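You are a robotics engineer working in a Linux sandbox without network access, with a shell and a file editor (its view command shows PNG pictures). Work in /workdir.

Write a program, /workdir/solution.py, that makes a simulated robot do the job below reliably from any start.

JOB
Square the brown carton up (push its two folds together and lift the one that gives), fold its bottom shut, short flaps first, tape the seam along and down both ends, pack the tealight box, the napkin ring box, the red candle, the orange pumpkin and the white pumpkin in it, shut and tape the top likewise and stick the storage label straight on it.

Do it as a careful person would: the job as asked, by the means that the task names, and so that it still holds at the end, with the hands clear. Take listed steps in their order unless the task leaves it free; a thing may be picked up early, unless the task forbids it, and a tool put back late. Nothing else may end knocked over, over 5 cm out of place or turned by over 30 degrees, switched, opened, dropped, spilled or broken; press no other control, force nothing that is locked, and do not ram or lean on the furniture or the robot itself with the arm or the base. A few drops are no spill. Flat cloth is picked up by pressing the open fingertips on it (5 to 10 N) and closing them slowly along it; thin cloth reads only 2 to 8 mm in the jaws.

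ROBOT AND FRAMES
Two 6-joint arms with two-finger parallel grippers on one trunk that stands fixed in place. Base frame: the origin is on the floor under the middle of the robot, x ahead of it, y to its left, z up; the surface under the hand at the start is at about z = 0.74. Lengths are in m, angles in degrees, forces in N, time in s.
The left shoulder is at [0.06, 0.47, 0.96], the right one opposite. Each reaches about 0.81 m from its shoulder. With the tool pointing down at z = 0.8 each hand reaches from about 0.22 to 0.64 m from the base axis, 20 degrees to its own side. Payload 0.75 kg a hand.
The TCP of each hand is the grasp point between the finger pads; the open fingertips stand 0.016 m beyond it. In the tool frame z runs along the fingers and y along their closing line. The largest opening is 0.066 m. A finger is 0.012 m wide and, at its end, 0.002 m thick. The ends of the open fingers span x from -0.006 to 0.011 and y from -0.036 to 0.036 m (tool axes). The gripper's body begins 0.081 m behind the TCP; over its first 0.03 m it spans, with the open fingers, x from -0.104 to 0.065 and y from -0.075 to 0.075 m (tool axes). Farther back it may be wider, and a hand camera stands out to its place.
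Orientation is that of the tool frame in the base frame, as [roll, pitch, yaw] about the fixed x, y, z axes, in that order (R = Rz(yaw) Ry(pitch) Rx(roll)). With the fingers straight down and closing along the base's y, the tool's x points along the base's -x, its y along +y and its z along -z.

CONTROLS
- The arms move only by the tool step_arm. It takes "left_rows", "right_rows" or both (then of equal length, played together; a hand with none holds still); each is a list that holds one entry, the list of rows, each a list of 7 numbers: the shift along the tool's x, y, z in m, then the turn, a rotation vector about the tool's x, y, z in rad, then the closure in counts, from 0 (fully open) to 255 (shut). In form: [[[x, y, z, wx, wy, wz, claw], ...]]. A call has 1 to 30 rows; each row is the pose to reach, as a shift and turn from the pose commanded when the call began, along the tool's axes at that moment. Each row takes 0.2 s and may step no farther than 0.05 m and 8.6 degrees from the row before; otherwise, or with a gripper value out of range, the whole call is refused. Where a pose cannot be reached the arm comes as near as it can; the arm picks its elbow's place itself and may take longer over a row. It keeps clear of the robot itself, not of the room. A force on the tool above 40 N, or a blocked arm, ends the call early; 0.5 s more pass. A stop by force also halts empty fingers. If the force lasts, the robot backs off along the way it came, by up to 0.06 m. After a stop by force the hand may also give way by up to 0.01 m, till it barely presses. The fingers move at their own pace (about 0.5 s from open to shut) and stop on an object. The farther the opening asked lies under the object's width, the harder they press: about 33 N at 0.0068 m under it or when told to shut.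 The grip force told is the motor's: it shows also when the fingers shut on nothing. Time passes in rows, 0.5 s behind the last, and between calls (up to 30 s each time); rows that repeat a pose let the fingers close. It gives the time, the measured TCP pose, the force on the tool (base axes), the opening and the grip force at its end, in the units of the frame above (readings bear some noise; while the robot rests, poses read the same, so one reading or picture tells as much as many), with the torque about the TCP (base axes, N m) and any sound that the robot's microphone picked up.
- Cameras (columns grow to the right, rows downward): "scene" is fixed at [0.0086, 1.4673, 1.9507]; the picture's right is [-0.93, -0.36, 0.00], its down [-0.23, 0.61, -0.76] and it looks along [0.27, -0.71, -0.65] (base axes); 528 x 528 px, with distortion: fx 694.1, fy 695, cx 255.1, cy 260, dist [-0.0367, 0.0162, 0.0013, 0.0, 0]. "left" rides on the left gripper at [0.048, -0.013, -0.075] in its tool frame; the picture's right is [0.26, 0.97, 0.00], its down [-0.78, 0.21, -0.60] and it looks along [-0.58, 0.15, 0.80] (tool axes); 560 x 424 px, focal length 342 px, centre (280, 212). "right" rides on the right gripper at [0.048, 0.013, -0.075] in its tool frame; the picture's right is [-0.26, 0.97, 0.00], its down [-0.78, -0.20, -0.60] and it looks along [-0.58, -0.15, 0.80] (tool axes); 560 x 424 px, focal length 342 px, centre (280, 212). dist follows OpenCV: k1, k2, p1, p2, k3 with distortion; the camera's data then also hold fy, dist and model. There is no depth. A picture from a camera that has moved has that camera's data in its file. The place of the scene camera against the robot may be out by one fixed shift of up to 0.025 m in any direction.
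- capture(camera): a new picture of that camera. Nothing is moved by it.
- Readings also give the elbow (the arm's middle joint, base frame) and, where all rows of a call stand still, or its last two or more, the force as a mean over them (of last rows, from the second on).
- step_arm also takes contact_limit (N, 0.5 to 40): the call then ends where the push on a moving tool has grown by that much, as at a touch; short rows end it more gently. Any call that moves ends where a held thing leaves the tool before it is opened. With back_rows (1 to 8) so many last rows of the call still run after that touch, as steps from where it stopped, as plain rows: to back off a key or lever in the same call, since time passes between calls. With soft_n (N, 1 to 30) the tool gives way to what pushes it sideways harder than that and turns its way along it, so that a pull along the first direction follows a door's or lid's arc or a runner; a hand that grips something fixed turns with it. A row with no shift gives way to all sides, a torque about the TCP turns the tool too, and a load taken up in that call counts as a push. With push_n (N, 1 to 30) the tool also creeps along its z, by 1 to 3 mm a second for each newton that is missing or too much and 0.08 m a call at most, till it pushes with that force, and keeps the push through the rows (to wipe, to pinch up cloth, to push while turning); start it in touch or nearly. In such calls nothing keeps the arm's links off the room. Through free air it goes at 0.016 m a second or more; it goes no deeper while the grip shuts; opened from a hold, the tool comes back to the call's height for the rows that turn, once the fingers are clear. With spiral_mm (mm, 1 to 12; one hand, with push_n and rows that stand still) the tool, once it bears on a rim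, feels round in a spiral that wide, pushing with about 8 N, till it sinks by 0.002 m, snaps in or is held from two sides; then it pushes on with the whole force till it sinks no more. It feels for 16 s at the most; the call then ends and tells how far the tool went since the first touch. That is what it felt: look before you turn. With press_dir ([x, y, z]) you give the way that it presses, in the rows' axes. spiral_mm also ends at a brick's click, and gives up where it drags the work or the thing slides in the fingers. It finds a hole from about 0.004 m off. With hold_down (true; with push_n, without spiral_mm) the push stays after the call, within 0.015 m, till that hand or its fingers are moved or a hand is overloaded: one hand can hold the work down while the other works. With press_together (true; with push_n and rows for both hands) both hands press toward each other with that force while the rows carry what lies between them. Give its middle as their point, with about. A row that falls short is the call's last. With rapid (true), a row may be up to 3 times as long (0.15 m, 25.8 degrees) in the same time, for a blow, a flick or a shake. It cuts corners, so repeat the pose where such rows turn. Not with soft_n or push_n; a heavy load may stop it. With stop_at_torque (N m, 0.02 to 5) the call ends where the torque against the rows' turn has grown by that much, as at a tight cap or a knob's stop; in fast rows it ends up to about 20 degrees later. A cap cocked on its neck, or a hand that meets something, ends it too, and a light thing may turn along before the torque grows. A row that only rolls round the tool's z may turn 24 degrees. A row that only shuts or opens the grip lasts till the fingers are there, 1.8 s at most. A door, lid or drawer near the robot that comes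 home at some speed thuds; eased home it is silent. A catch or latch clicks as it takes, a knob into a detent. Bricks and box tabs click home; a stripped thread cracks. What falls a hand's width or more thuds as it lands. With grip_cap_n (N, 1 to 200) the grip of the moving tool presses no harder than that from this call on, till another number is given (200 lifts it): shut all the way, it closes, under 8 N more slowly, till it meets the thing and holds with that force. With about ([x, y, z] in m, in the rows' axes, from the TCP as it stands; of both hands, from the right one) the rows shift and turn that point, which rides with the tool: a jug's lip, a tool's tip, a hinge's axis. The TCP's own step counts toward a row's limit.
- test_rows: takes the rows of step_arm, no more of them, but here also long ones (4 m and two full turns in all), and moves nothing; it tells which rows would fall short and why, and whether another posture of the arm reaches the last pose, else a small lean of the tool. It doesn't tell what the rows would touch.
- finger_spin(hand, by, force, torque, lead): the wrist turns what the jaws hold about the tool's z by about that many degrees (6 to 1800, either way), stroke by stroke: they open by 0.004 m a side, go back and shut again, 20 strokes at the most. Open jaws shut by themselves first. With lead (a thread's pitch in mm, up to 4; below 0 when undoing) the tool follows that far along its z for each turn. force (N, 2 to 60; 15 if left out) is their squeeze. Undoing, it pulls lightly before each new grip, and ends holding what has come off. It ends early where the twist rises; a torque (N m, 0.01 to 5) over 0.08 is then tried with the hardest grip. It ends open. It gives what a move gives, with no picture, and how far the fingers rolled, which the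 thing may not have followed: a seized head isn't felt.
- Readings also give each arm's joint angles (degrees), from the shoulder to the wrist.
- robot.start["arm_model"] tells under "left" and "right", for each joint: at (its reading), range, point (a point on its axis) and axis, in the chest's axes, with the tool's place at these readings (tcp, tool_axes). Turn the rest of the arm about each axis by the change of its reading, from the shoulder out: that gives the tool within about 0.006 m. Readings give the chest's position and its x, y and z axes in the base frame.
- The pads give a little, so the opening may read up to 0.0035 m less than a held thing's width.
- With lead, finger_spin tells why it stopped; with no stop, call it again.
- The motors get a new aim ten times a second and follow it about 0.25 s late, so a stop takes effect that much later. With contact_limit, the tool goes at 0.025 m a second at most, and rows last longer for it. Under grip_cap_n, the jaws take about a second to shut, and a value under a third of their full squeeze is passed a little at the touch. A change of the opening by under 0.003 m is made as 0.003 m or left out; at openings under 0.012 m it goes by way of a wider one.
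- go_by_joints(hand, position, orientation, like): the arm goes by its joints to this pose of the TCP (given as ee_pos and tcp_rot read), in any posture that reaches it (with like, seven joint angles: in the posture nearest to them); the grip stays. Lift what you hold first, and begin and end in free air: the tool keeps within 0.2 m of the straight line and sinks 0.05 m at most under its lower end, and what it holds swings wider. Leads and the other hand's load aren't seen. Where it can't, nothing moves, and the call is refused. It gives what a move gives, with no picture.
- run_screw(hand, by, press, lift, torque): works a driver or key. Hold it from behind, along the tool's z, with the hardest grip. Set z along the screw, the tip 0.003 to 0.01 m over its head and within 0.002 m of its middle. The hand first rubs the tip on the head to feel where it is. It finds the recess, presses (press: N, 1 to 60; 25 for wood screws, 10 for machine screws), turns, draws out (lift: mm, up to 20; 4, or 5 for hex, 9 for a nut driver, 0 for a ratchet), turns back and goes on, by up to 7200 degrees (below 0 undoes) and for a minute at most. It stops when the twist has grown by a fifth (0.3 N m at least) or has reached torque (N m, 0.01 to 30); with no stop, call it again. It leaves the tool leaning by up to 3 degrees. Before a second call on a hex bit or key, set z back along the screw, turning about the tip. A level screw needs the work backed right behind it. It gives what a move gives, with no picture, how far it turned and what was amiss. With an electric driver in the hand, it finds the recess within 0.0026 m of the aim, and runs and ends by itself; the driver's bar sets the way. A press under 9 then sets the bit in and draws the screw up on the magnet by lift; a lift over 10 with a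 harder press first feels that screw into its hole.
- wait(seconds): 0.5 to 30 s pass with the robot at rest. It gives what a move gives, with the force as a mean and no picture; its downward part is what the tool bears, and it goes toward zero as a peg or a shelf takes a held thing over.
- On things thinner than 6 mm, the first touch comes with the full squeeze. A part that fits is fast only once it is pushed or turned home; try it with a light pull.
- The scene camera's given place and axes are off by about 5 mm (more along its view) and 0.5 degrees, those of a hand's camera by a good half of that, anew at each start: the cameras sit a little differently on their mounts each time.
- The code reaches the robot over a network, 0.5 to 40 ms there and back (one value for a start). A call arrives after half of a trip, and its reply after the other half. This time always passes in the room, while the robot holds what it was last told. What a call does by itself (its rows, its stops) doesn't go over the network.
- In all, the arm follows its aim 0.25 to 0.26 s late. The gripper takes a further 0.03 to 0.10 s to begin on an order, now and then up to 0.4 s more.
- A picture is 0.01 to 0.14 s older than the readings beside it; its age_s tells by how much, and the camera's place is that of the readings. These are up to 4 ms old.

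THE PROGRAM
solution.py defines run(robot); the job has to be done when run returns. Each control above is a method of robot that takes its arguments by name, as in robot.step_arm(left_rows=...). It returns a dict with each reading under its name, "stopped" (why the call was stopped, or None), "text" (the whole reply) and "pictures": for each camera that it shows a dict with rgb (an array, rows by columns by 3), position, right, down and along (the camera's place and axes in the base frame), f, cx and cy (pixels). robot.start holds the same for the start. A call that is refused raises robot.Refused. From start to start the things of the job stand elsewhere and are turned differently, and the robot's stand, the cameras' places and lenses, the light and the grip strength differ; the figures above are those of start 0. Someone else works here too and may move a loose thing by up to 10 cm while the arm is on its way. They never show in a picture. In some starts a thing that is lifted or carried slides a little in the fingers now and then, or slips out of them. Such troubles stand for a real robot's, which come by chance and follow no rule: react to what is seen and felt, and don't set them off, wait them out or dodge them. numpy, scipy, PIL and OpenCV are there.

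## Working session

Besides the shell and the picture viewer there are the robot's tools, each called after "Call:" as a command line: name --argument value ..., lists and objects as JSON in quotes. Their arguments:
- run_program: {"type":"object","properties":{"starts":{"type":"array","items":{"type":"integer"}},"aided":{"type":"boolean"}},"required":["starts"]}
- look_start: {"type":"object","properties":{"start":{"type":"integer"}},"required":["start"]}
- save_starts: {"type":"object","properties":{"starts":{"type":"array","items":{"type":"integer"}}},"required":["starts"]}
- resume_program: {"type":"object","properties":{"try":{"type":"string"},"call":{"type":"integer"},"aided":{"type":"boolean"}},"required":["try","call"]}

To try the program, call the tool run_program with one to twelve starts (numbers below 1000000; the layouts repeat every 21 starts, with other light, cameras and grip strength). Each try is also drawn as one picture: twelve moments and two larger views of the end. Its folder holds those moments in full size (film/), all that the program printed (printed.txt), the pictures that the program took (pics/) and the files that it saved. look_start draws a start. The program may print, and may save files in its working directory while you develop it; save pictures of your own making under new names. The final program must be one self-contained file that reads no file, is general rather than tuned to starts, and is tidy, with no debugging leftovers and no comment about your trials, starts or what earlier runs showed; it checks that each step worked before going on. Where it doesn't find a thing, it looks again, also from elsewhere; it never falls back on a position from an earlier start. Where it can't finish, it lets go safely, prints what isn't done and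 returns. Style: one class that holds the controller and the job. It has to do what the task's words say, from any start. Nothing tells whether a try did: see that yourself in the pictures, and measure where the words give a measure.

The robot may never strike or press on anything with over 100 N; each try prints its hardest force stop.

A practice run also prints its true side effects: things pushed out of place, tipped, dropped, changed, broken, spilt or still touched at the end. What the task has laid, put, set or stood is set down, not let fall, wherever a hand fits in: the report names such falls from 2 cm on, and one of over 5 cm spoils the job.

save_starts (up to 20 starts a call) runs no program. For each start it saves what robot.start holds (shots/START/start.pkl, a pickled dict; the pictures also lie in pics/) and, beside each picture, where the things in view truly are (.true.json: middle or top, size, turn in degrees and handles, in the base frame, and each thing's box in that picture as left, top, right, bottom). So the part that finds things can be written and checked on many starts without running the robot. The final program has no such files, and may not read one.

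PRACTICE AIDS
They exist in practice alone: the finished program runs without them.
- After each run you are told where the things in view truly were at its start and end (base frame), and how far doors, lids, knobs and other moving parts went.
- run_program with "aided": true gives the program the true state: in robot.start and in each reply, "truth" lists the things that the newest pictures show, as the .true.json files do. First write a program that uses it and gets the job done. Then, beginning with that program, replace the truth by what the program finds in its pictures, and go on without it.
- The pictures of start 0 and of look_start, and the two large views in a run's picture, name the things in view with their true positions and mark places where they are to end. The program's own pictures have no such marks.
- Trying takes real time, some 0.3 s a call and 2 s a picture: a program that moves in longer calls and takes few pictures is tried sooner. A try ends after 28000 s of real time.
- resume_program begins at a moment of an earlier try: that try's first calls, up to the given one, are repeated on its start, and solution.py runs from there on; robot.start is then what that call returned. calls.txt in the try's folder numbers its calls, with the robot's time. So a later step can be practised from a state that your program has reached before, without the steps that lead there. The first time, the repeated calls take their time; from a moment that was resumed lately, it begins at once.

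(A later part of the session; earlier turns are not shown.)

```bash
cd /workdir && ls src dev && wc -l src/*
```

```text
dev:
__pycache__
ba0.py
ba1.py
build.py
cal
design_survey.py
dry.py
geo.py
h.py
job.py
kin.py
layouts.py
mont.py
sim.py
sim_stubs.py
t_spot.py
tv.sh
views.py
x_long.py
x_stand.py

src:
00_head.py
10_ctrl.py
15_plan.py
20_calib.py
30_see.py
40_carton.py
90_job.py
  227 src/00_head.py
  342 src/10_ctrl.py
  115 src/15_plan.py
  111 src/20_calib.py
  195 src/30_see.py
  292 src/40_carton.py
   12 src/90_job.py
 1294 total
```

```bash
cd /workdir && cat src/00_head.py src/10_ctrl.py
```

```text
"""Erect, tape, pack, close and label a carton with two arms."""
import itertools
from types import SimpleNamespace

import cv2
import numpy as np
from scipy import ndimage, optimize
from scipy.spatial.transform import Rotation

HANDS = ("left", "right")
SIDE = {"left": -1.0, "right": 1.0}
OTHER = {"left": "right", "right": "left"}
TABLE = 0.74
X, Y, Z = np.eye(3)

# The arms: links, joint ranges and how their soft servos trail a command.
SHOULDER = {"left": np.array([0.06, 0.47, 0.96]), "right": np.array([0.06, -0.47, 0.96])}
UPPER_ARM = np.array([0.0595, 0.0, 0.3])
FOREARM = 0.3
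WRIST_TO_TCP = 0.1997
TIP = 0.016
JOINT_RANGE = np.radians([[-175, 175], [-104, 70], [2, 178], [-175, 175], [-105, 126], [-175, 175]])
STIFFNESS = np.array([43.0, 265.0, 227.0, 78.0, 37.0, 10.4])
SAG_PER_NM = np.radians([0.0, 0.149, 0.156, 0.65, 0.3, 2.8])
FRICTION = np.radians([0.1, 0.116, 0.42, 0.12, 0.19, 0.2])
FRICTION_PER_NM = np.radians([0.0, 0.093, 0.0, 0.0, 0.0, 0.0])
ROW_TIME = 0.2
OPEN, SHUT = 0, 255

# The hand behind its fingers, as blocks in the tool frame: rail, two cameras and wrist.
HAND_BLOCKS = [((-0.02, -0.077, -0.095), (0.02, 0.077, -0.07)), ((0.02, -0.03, -0.1), (0.065, 0.03, -0.07)),
               ((-0.115, -0.03, -0.135), (-0.02, 0.03, -0.088)), ((-0.04, -0.04, -0.23), (0.04, 0.04, -0.095))]

# The carton: from its middle to the long and short walls and to their creases; its flaps and card.
HALF = (0.087, 0.122)
CREASE = (0.056, 0.052)
FLAP = 0.0855
CARD = 0.004

# The folds of the flat carton, from the middle of its lower long wall, and the spots of the hands that bear on them.
FOLD = {"left": 0.12, "right": -0.29}
FOLD_TIP = {"left": np.array([-0.005, 0.0, TIP]), "right": np.array([0.002, -0.033, TIP])}
FINGER_BACK = np.array([0.002, 0.015, TIP - 0.03])

# Shares of a model's edges that are found in the pictures when it fits well, and at the least.
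GOOD_FIT, FAIR_FIT = 0.3, 0.2

# Joint angles (degrees) at which a hand rests, and from which it looks over the table.
REST = (10, -15, 105, 0, 90, 10)
SURVEY = [(20, 5, 95, 0, 95, 20), (0, 15, 100, 65, 75, 20), (25, 30, 50, 50, 70, 105), (45, 10, 65, 10, 85, 140),
          (45, 10, 90, -25, 115, -35), (30, 25, 60, -35, 100, -55), (50, 15, 80, -55, 55, -100),
          (35, -10, 120, -50, 75, -80), (35, -15, 105, 5, 105, -10)]


class Unfinished(Exception):
    """A step of the job could not be done."""


def unit(v):
    v = np.asarray(v, float)
    return v / np.linalg.norm(v, axis=-1, keepdims=True)


def turn(axis, degrees):
    """Rotation matrix about an axis."""
    return cv2.Rodrigues(np.asarray(axis, float) * np.radians(degrees))[0]


def pose(position=(0, 0, 0), rotation=None):
    out = np.eye(4)
    out[:3, 3] = position
    if rotation is not None:
        out[:3, :3] = rotation
    return out


def inverse(frame):
    return pose(-frame[:3, :3].T @ frame[:3, 3], frame[:3, :3].T)


def apply(frame, points):
    return np.asarray(points, float) @ frame[:3, :3].T + frame[:3, 3]


def rotvec(rotation):
    return Rotation.from_matrix(rotation).as_rotvec()


def blend(a, b, share):
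    """The pose a share of the way from a to b."""
    swing = cv2.Rodrigues(rotvec(a[:3, :3].T @ b[:3, :3]) * share)[0]
    return pose(a[:3, 3] + share * (b[:3, 3] - a[:3, 3]), a[:3, :3] @ swing)


def gap(a, b):
    """Distance (m) and angle (degrees) between two poses."""
    return (np.linalg.norm(a[:3, 3] - b[:3, 3]),
            np.degrees(np.linalg.norm(rotvec(a[:3, :3].T @ b[:3, :3]))))


def aim(along, jaws):
    """Tool rotation with the fingers along one direction and closing as nearly as can be along another."""
    z = unit(along)
    x = unit(np.cross(jaws, z))
    return np.column_stack([x, np.cross(z, x), z])


def at_tip(point, rotation, tip=TIP * Z):
    """Tool pose that puts the middle between the fingertips, or another spot of the tool, at a point."""
    return pose(np.asarray(point, float) - rotation @ tip, rotation)


def arm_chain(hand, q):
    """Points and axes of the six joints, and the tool's pose."""
    s, deg = SIDE[hand], np.degrees(q)
    r1 = turn(Z, s * deg[0])
    r2 = r1 @ turn(Y, deg[1])
    r3 = r2 @ turn(Y, deg[2])
    r4 = r3 @ turn(Z, s * deg[3])
    r5 = r4 @ turn(Y, deg[4])
    shoulder = SHOULDER[hand]
    elbow = shoulder + r2 @ UPPER_ARM
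    wrist = elbow + FOREARM * r3[:, 2]
    points = np.array([shoulder, shoulder, elbow, wrist, wrist, wrist])
    axes = np.array([s * Z, r1[:, 1], r1[:, 1], s * r3[:, 2], r4[:, 1], s * r5[:, 2]])
    return points, axes, pose(wrist + WRIST_TO_TCP * r5[:, 2], r5 @ turn(Z, s * deg[5]))


def arm_postures(hand, tool):
    """The two sets of joint angles that give a tool pose, and how far inside its reach the wrist is."""
    s = SIDE[hand]
    w = tool[:3, 3] - WRIST_TO_TCP * tool[:3, 2] - SHOULDER[hand]
    upper, crook = np.linalg.norm(UPPER_ARM), np.arctan2(UPPER_ARM[0], UPPER_ARM[2])
    bend = np.arccos(np.clip((w @ w - upper ** 2 - FOREARM ** 2) / (2 * upper * FOREARM), -1, 1))
    q1 = np.arctan2(w[1], w[0])
    q2 = (np.arctan2(np.hypot(w[0], w[1]), w[2]) - crook
          - np.arctan2(FOREARM * np.sin(bend), upper + FOREARM * np.cos(bend)))
    q3 = bend + crook
    rest = (turn(Z, np.degrees(q1)) @ turn(Y, np.degrees(q2 + q3))).T @ tool[:3, :3]
    postures = []
    for flip in (1, -1):
        q4 = np.arctan2(flip * rest[1, 2], flip * rest[0, 2])
        q5 = flip * np.arccos(np.clip(rest[2, 2], -1, 1))
        roll = (turn(Z, np.degrees(q4)) @ turn(Y, np.degrees(q5))).T @ rest
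        postures.append(np.array([s * q1, q2, q3, s * q4, q5, s * np.arctan2(roll[1, 0], roll[0, 0])]))
    return postures, upper + FOREARM - np.linalg.norm(w)


def nearest_posture(hand, tool, near):
    postures, spare = arm_postures(hand, tool)
    return min(postures, key=lambda q: np.abs(q - near).sum()), spare


def in_range(q, margin=0.0):
    return bool((q > JOINT_RANGE[:, 0] + margin).all() and (q < JOINT_RANGE[:, 1] - margin).all())


def stages(route, pace):
    """Postures in even steps along a route of postures, without its first."""
    steps = []
    for start, end in zip(route, route[1:]):
        change = np.abs(end - start)
        count = max(change.sum() / 0.33, change @ [0.6, 0.6, 0.4, 0.15, 0.2, 0.0] / 0.08) / pace
        steps += list(np.linspace(start, end, int(count) + 2)[1:])
    return steps


def levers(hand, q, point):
    """How a point of the tool moves with each joint."""
    points, axes, tool = arm_chain(hand, q)
    return np.cross(axes, apply(tool, point) - points)


def weight_torques(hand, q, load=None):
    """Torque of the links' weight, and of a load (mass, place in the tool frame), at each joint."""
    points, axes, tool = arm_chain(hand, q)
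    masses = [(0.79, points[1] + 0.69 * (points[2] - points[1]), 2),
              (0.73, points[2] + 0.625 * (points[3] - points[2]), 3),
              (0.75, apply(tool, [-0.008, 0.0, -0.105]), 6)]
    if load is not None:
        masses.append((load[0], apply(tool, load[1]), 6))
    torques = np.zeros(6)
    for mass, place, joints in masses:
        lever = place - points[:joints]
        torques[:joints] += 9.81 * mass * (axes[:joints, 1] * lever[:, 0] - axes[:joints, 0] * lever[:, 1])
    return torques


def camera_mount(hand):
    """Nominal pose of a hand's camera in its tool frame."""
    s = SIDE[hand]
    return pose([0.048, 0.0136 * s, -0.0748], aim([-0.5768, -0.1525 * s, 0.8025], [-0.7757, -0.2057 * s, -0.5966]))


def small_motion(shift, swing):
    return pose(shift, cv2.Rodrigues(np.asarray(swing, float))[0])


def robust_step(misses, x, width):
    """One step of a fit of values x, each expected within about one of zero, that discounts misses beyond a width."""
    miss = misses(x)
    slope = np.column_stack([(misses(x + 1e-3 * e) - miss) / 1e-3 for e in np.eye(len(x))])
    weight = 0.5 / (1 + (miss / width) ** 2) ** 2 / width ** 2
    doubt = np.linalg.inv(slope.T @ (slope * weight[:, None]) + np.eye(len(x)))
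    return x - doubt @ (slope.T @ (weight * miss) + x), doubt


def project(view, points):
    """Pixels at which points show in a view, and their depths."""
    local = apply(inverse(view.frame), points)
    depth = local[..., 2]
    flat = local[..., :2] / np.maximum(depth, 1e-3)[..., None]
    return flat * view.f + view.centre, depth


def sight(view, pixels):
    """Unit rays through pixels, in the camera's axes."""
    flat = (np.asarray(pixels, float) - view.centre) / view.f
    return unit(np.concatenate([flat, np.ones_like(flat[..., :1])], axis=-1))


def on_level(view, pixels, height):
    """Where the rays through pixels meet a level plane."""
    rays = sight(view, pixels) @ view.frame[:3, :3].T
    return view.frame[:3, 3] + rays * ((height - view.frame[2, 3]) / rays[..., 2:])


def block_points(low, high, step=0.008):
    """Points all over the faces of an upright block."""
    grid = np.stack(np.meshgrid(*[np.linspace(a, b, int(np.ceil((b - a) / step)) + 1) for a, b in zip(low, high)]), -1)
    grid = grid.reshape(-1, 3)
    return grid[(np.isclose(grid, low) | np.isclose(grid, high)).any(1)]


def block(frame, low, high):
    """A solid: the frame at its middle and its half sizes."""
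    low, high = np.asarray(low, float), np.asarray(high, float)
    return frame @ pose((low + high) / 2), (high - low) / 2


def clearance(points, solids, enough=0.05):
    """Least distance from points to solids, up to what is enough; below zero where a point lies inside one.

    A solid with only two half sizes is an upright cylinder.
    """
    least = enough
    low, high = points.min(0), points.max(0)
    for frame, half in solids:
        if np.linalg.norm(np.clip(frame[:3, 3], low, high) - frame[:3, 3]) > np.linalg.norm(half) + max(least, 0):
            continue
        local = (points - frame[:3, 3]) @ frame[:3, :3]
        if len(half) == 2:
            local = np.column_stack([np.hypot(local[:, 0], local[:, 1]), local[:, 2]])
        beyond = np.abs(local) - half
        beyond = beyond[(beyond < least).all(1)]
        if len(beyond):
            least = min(least, (np.linalg.norm(np.maximum(beyond, 0), axis=1) + np.minimum(beyond.max(1), 0)).min())
    return least


def finger_points(width):
    """Points on the two tapering fingers, in the tool frame."""
    back, across, outer, side = np.reshape(np.meshgrid(np.arange(0, 0.088, 0.007), (-1, 0, 1), (0, 1), (-1, 1)), (4, -1))
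    wide, thick = np.interp(back, [0, 0.056], [0.006, 0.027]), np.interp(back, [0, 0.056], [0.003, 0.025])
    return np.column_stack([0.002 + across * wide, side * (width / 2 + outer * thick), TIP - back])


HAND_POINTS = np.vstack([block_points(low, high, 0.016) for low, high in HAND_BLOCKS])


def carton_at(frame, skew=0.0, upper=(0, 0, 0, 0), lower=(0, 0, 0, 0)):
    """A state of the carton: y runs along its seam, z toward its upper flaps, and sides count from +x round z."""
    return SimpleNamespace(frame=frame, skew=skew, upper=np.array(upper, float), lower=np.array(lower, float))


def lying_carton(floor, opening):
    """The carton lying on a long wall, whose middle is floor, and opened by so many degrees."""
    middle = CARD * Z + turn(X, 90 - opening) @ Z * (HALF[0] - CARD / 2)
    return carton_at(floor @ pose(middle, turn(Y, -90)), opening - 90)


def wall_frame(carton, side):
    """Frame in the middle of a wall, with x out of it."""
    inner = turn(Z, 90 * side + carton.skew * (1 - side % 2)) @ X * (HALF[side % 2] - CARD / 2)
    return carton.frame @ pose(inner, turn(Z, 90 * side + carton.skew * (side % 2))) @ pose(X * CARD / 2)


def flap_frame(carton, side, angle, end=1):
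    """Frame on a flap's crease, with z along the flap and x out of its outer face."""
    return wall_frame(carton, side) @ pose(rotation=turn(X, 90 - 90 * end)) @ pose(CREASE[side % 2] * Z, turn(Y, -angle))


def carton_solids(carton):
    """The four walls, four upper and four lower flaps."""
    sizes = [np.array([CARD / 2, HALF[1 - side % 2] - CARD / 2, CREASE[side % 2]]) for side in range(4)]
    solids = [(wall_frame(carton, side), size) for side, size in enumerate(sizes)]
    for end, angles in ((1, carton.upper), (-1, carton.lower)):
        solids += [(flap_frame(carton, side, angle, end) @ pose(Z * FLAP / 2), np.array([CARD / 2, sizes[side][1] - 0.002, FLAP / 2]))
                   for side, angle in enumerate(angles)]
    return solids


def hidden(eye, points, solids):
    """Which points are hidden from an eye by solids."""
    out = np.zeros(len(points), bool)
    for frame, half in solids:
        start, way = apply(inverse(frame), eye), (points - eye) @ frame[:3, :3] + 1e-12
        shares = np.sort([(half - 0.0003 - start) / way, (0.0003 - half - start) / way], axis=0)
        out |= np.maximum(shares[0].max(1), 0) < np.minimum(shares[1].min(1), 1)
    return out


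def along_lines(vertices, lines, step):
    """Spots at even steps along lines between vertices: the line of each, and its share of the way."""
    counts = np.round(np.linalg.norm(vertices[lines[:, 0]] - vertices[lines[:, 1]], axis=1) / step).astype(int)
    return np.repeat(lines, counts, axis=0), np.concatenate([(np.arange(count) + 0.5) / count for count in counts])[:, None]


def corners(low, high):
    return np.array(list(itertools.product(*zip(low, high))))


def lathe(profile, middle=(0, 0)):
    """Points on a round body, given by radii and heights."""
    return np.array([(middle[0] + radius * np.cos(a), middle[1] + radius * np.sin(a), height)
                     for radius, height in profile for a in np.arange(24) * np.pi / 12])


BLOCK_EDGES = np.array([(k, k | bit) for k in range(8) for bit in (1, 2, 4) if not k & bit])

# Colours against the table's, in logs: red over green, blue over green, and green from darkest to lightest.
COLOURS = {"wood": [(0.02, -0.04, -1.2, 0.4), (-0.07, 0.1, -1.2, 0.5), (0.1, -0.13, -1.2, -0.1), (0.18, -0.13, -1.5, -0.4),
                    (-0.15, 0.17, 0.0, 0.5), (-0.12, 0.27, 0.1, 0.6)],
           "other": [(0.2, 0.2, -1.0, 0.1), (-0.28, 0.43, -3.0, -0.4), (-0.05, 0.28, -3.0, -1.0)],
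           "green": [(-0.95, 0.08, -0.6, 0.3), (-0.7, 0.15, -1.2, 0.5), (-0.5, 0.0, -1.8, -0.3)],
           "blue": [(-0.62, 0.86, -1.2, 0.3), (-0.48, 0.7, -0.5, 0.5), (-0.36, 0.7, -1.8, -0.7)],
           "red": [(0.95, 0.25, -2.0, -0.3), (0.7, 0.15, -2.0, -0.9), (0.5, 0.39, -1.5, 0.0)],
           "orange": [(0.45, -0.55, -1.3, 0.4), (0.16, -0.52, -0.8, 0.4), (0.3, -0.27, -0.4, 0.6), (0.18, 0.0, 0.1, 0.7)],
           "white": [(-0.31, 0.42, -0.1, 2.0), (-0.24, 0.34, 0.55, 2.0)]}

# The loose things, each as convex parts with their colours, and how high its frame lies above the table.
GUN, LABEL = "tape gun", "label"
PUMPKIN = lathe([(0.016, -0.019), (0.0245, -0.011), (0.027, 0.0), (0.0245, 0.011), (0.016, 0.019)])
SHAPES = {"tealight box": [(("green",), corners((-0.041, -0.021, -0.018), (0.041, 0.021, 0.018)))],
          "napkin ring box": [(("blue",), corners((-0.045, -0.0225, -0.02), (0.045, 0.0225, 0.02)))],
          "red candle": [(("red",), lathe([(0.024, -0.019), (0.024, 0.019)]))],
          "orange pumpkin": [(("orange",), PUMPKIN)],
          "white pumpkin": [(("white",), PUMPKIN)],
          LABEL: [(("white",), corners((-0.057, -0.038, 0), (0.057, 0.038, 0)))],
          GUN: [(("red",), corners((-0.047, -0.0105, -0.014), (0.081, 0.0105, 0.014))),
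                (("red",), lathe([(0.037, 0.024)], (0.137, 0.027))),
                (("red", "orange"), lathe([(0.0535, -0.024), (0.0535, 0.024)], (0.137, 0.027)))]}
REST_HEIGHT = {"tealight box": 0.018, "napkin ring box": 0.02, "red candle": 0.019, "orange pumpkin": 0.019,
               "white pumpkin": 0.019, LABEL: 0.075, GUN: 0.029}
ITEMS = ("tealight box", "napkin ring box", "red candle", "orange pumpkin", "white pumpkin")
SEARCH = 50
ROUND = ("red candle", "orange pumpkin", "white pumpkin")
ROLLER, ROLLER_RADIUS = np.array([0.243, -0.032, 0.0]), 0.012


def thing_solids(name, frame):
    """Solids round a loose thing."""
    solids = []
    for _, points in SHAPES[name]:
        middle, half = block(frame, points.min(0), points.max(0))
        solids.append((middle, half if len(points) == 8 else half[1:]))
    if name == GUN:
        solids[1] = block(frame, [0.17, -0.03, -0.028], [0.225, 0.02, 0.025])
        solids.append((frame @ pose([0.236, -0.026, 0]), np.array([0.021, 0.028])))
    return solids


class CartonPacker:
    """Drives the two arms through the job."""

    def __init__(self, robot):
        self.robot = robot
        self.dice = np.random.default_rng(0)
        self.things = {}
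        self.fixtures = [block(np.eye(4), [-0.3, -0.62, 0], [0.15, 0.62, 0.85])]
        self.heard = ""
        self.carton = None
        self.table_edge = 0.2
        self.arms = {}
        for hand in HANDS:
            q = np.radians(np.delete(robot.start[f"{hand}_joint angles"], 2))
            self.arms[hand] = SimpleNamespace(
                read=q, goal=q, asked=q, sent=None, lean=np.zeros(6), trim=np.zeros(6), claw=OPEN, load=None,
                push=np.zeros(3), point=TIP * Z, holds=None, grip=None, wood=None,
                offsets=np.zeros(6), base=np.eye(4), mount=camera_mount(hand), width=0.066, force=np.zeros(3))
        self.note(robot.start)

    # ---------------------------------------------------------------- the controller

    def note(self, reply):
        """Take over the readings of a reply."""
        self.reply = reply
        self.heard += " ".join(line for line in reply["text"].splitlines() if line.startswith("heard"))
        for hand, arm in self.arms.items():
            rotation = Rotation.from_euler("xyz", reply[f"{hand}_tcp_rot"], degrees=True).as_matrix()
            told = np.radians(np.delete(reply[f"{hand}_joint angles"], 2))
            fine = nearest_posture(hand, pose(reply[f"{hand}_ee_pos"], rotation), told)[0]
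            arm.read = fine if np.abs(fine - told).max() < 0.004 else told
            arm.width = reply[f"{hand}_width"]
            arm.force = np.array(reply[f"{hand}_force"])
        return reply

    def tool_at(self, hand, q):
        """True pose of the tool at these joint readings."""
        arm = self.arms[hand]
        return arm.base @ arm_chain(hand, q + arm.offsets)[2]

    def tool(self, hand):
        return self.tool_at(hand, self.arms[hand].read)

    def goal(self, hand):
        return self.tool_at(hand, self.arms[hand].goal)

    def postures(self, hand, tool, margin=0.03):
        """Joint readings at which the tool truly has a pose."""
        arm = self.arms[hand]
        postures, spare = arm_postures(hand, inverse(arm.base) @ tool)
        return [q - arm.offsets for q in postures if spare > margin / 5 and in_range(q - arm.offsets, margin)]

    def posture(self, hand, tool, near=None):
        near = self.arms[hand].goal if near is None else near
        found = self.postures(hand, tool, 0.01)
        if not found:
            raise Unfinished(f"the {hand} hand cannot reach {np.round(tool[:3, 3], 3)}")
        return min(found, key=lambda q: np.abs(q - near).sum())

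    def command(self, hand, q):
        """The pose to ask for so that the soft joints, with their sag and friction, arrive at q."""
        arm = self.arms[hand]
        arm.lean = np.clip(arm.lean + (q - arm.goal) / np.radians(0.08), -1, 1)
        arm.goal = q
        torques = weight_torques(hand, q, arm.load)
        lead = (FRICTION + FRICTION_PER_NM * np.abs(torques)) * arm.lean - SAG_PER_NM * torques
        lead += levers(hand, q, arm.point) @ arm.push / STIFFNESS
        arm.asked = q + lead + arm.trim
        return arm_chain(hand, arm.asked)[2]

    def jump(self, hand, q):
        """Go to a posture by an absolute command, which also pins down what the robot was last told."""
        arm = self.arms[hand]
        arm.trim = np.zeros(6)
        asked = self.command(hand, q)
        self.note(self.robot.go_by_joints(
            hand=hand, position=asked[:3, 3].tolist(), like=np.degrees(np.insert(q, 2, 0)).tolist(),
            orientation=Rotation.from_matrix(asked[:3, :3]).as_euler("xyz", degrees=True).tolist()))
        arm.sent = asked

    def play(self, tracks, pushes=None, **options):
        """Run joint tracks (hand -> postures, one a row) together.

        pushes gives the forces that hands are to exert by the last row, and from then on.
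        """
        count = max(len(track) for track in tracks.values())
        ramps = {hand: np.linspace(self.arms[hand].push, (pushes or {}).get(hand, self.arms[hand].push), count + 1)
                 for hand in tracks}
        for first in range(0, count, 30):
            rows = {}
            for hand, track in tracks.items():
                arm = self.arms[hand]
                origin = inverse(arm.sent)
                rows[f"{hand}_rows"] = [[]]
                for k in range(first, min(first + 30, count)):
                    arm.push = ramps[hand][k + 1]
                    arm.sent = self.command(hand, track[min(k, len(track) - 1)])
                    step = origin @ arm.sent
                    rows[f"{hand}_rows"][0].append([*step[:3, 3].tolist(), *rotvec(step[:3, :3]).tolist(), arm.claw])
            reply = self.note(self.robot.step_arm(**rows, rapid=True, **options))
            if reply["stopped"]:
                for hand in tracks:
                    arm = self.arms[hand]
                    arm.goal, arm.lean, arm.push = arm.read, np.zeros(6), np.zeros(3)
                    arm.asked, arm.sent = arm.read, arm_chain(hand, arm.read)[2]
                raise Unfinished(f"a move was stopped: {reply['stopped']}")

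    def track(self, paths, speed, spin):
        """Joint tracks that lead the tools along straight lines through their poses, in step with each other."""
        last = {hand: self.goal(hand) for hand in paths}
        tracks = {hand: [self.arms[hand].goal] for hand in paths}
        for k in range(max(len(path) for path in paths.values())):
            ends = {hand: path[min(k, len(path) - 1)] for hand, path in paths.items()}
            time = ROW_TIME
            for hand, end in ends.items():
                distance, angle = gap(last[hand], end)
                swing = np.degrees(np.abs(self.posture(hand, end, tracks[hand][-1]) - tracks[hand][-1]).max())
                time = max(time, distance / speed, angle / spin, swing / 80)
            rows = int(np.ceil(time / ROW_TIME - 1e-6))
            for hand, end in ends.items():
                for row in range(1, rows + 1):
                    q = self.posture(hand, blend(last[hand], end, row / rows), tracks[hand][-1])
                    if np.abs(q - tracks[hand][-1]).max() > 1.0:
                        raise Unfinished(f"the {hand} wrist cannot follow the way to {np.round(end[:3, 3], 3)}")
                    tracks[hand].append(q)
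            last = ends
        return {hand: track[1:] for hand, track in tracks.items()}

    def move(self, speed=0.15, spin=50, exact=False, pushes=None, **paths):
        """Move hands through true tool poses, as in move(left=pose, right=[pose, pose])."""
        paths = {hand: [path] if isinstance(path, np.ndarray) else list(path) for hand, path in paths.items()}
        self.play(self.track(paths, speed, spin), pushes)
        if exact:
            self.settle(*paths)

    def swing(self, **routes):
        """Move hands through free air by turning their joints evenly from posture to posture."""
        tracks = {}
        for hand, route in routes.items():
            arm = self.arms[hand]
            arm.trim, arm.push = np.zeros(6), np.zeros(3)
            tracks[hand] = stages([arm.goal, *route], 0.5 if arm.holds else 1.0)
        self.play(tracks)

    def settle(self, *hands, tolerance=0.0015):
        """In free air, trim the command till the tools are where they are meant to be."""
        for _ in range(3):
            off = [hand for hand in hands if gap(self.tool(hand), self.goal(hand))[0] > tolerance]
            if not off:
                return
            for hand in off:
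                arm = self.arms[hand]
                error = arm.goal - arm.read
                arm.trim = arm.trim + np.clip(error, -0.03, 0.03)
                arm.lean = np.clip(arm.lean + error / np.radians(0.15), -1, 1)
            self.play({hand: [self.arms[hand].goal] for hand in off})

    def claw(self, rows=3, cap=None, **closures):
        """Set grippers, as in claw(left=SHUT)."""
        for hand, closure in closures.items():
            self.arms[hand].claw = float(closure)
        options = {} if cap is None else {"grip_cap_n": cap}
        self.play({hand: [self.arms[hand].goal] * rows for hand in closures}, **options)

    def press(self, rows=3, **forces):
        """Change the forces that hands exert where they are, as in press(left=-5 * Z)."""
        self.play({hand: [self.arms[hand].goal] * rows for hand in forces}, forces)

    def felt(self, hand):
        """Force on a hand's working point, from how far its joints are pushed off their command."""
        arm = self.arms[hand]
        torques = weight_torques(hand, arm.read, arm.load)
        doubt = FRICTION + FRICTION_PER_NM * np.abs(torques)
        off = (arm.read - arm.asked - SAG_PER_NM * torques) / doubt
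        give = levers(hand, arm.read, arm.point) / (STIFFNESS * doubt)[:, None]
        return np.linalg.solve(give.T @ give + np.eye(3) / 15 ** 2, give.T @ off)

    def arm_solids(self, hand, q=None):
        """Blocks round an arm, its hand and what it holds."""
        arm = self.arms[hand]
        joints, _, tool = arm_chain(hand, (arm.read if q is None else q) + arm.offsets)
        links = [block(pose(a, aim(b - a, np.cross(Z, joints[3] - joints[0]))), [-0.035, -0.035, -0.03], [0.035, 0.035, 0.32])
                 for a, b in (joints[1:3], joints[2:4])]
        fingers = [block(tool, [0.002 - wide, -arm.width / 2 - wide, TIP - far], [0.002 + wide, arm.width / 2 + wide, TIP - near])
                   for near, far, wide in ((0, 0.02, 0.01), (0.02, 0.04, 0.018), (0.04, 0.086, 0.026))]
        return links + fingers + [block(tool, *ends) for ends in HAND_BLOCKS] + (
            thing_solids(arm.holds, tool @ arm.grip) if arm.holds else [])

    def shifted(self, hand, shift):
        return pose(shift) @ self.goal(hand)

    def pause(self, seconds):
        self.note(self.robot.wait(seconds=seconds))

    def tip(self, hand):
        """Where a hand's working point is."""
        return apply(self.tool(hand), self.arms[hand].point)
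```

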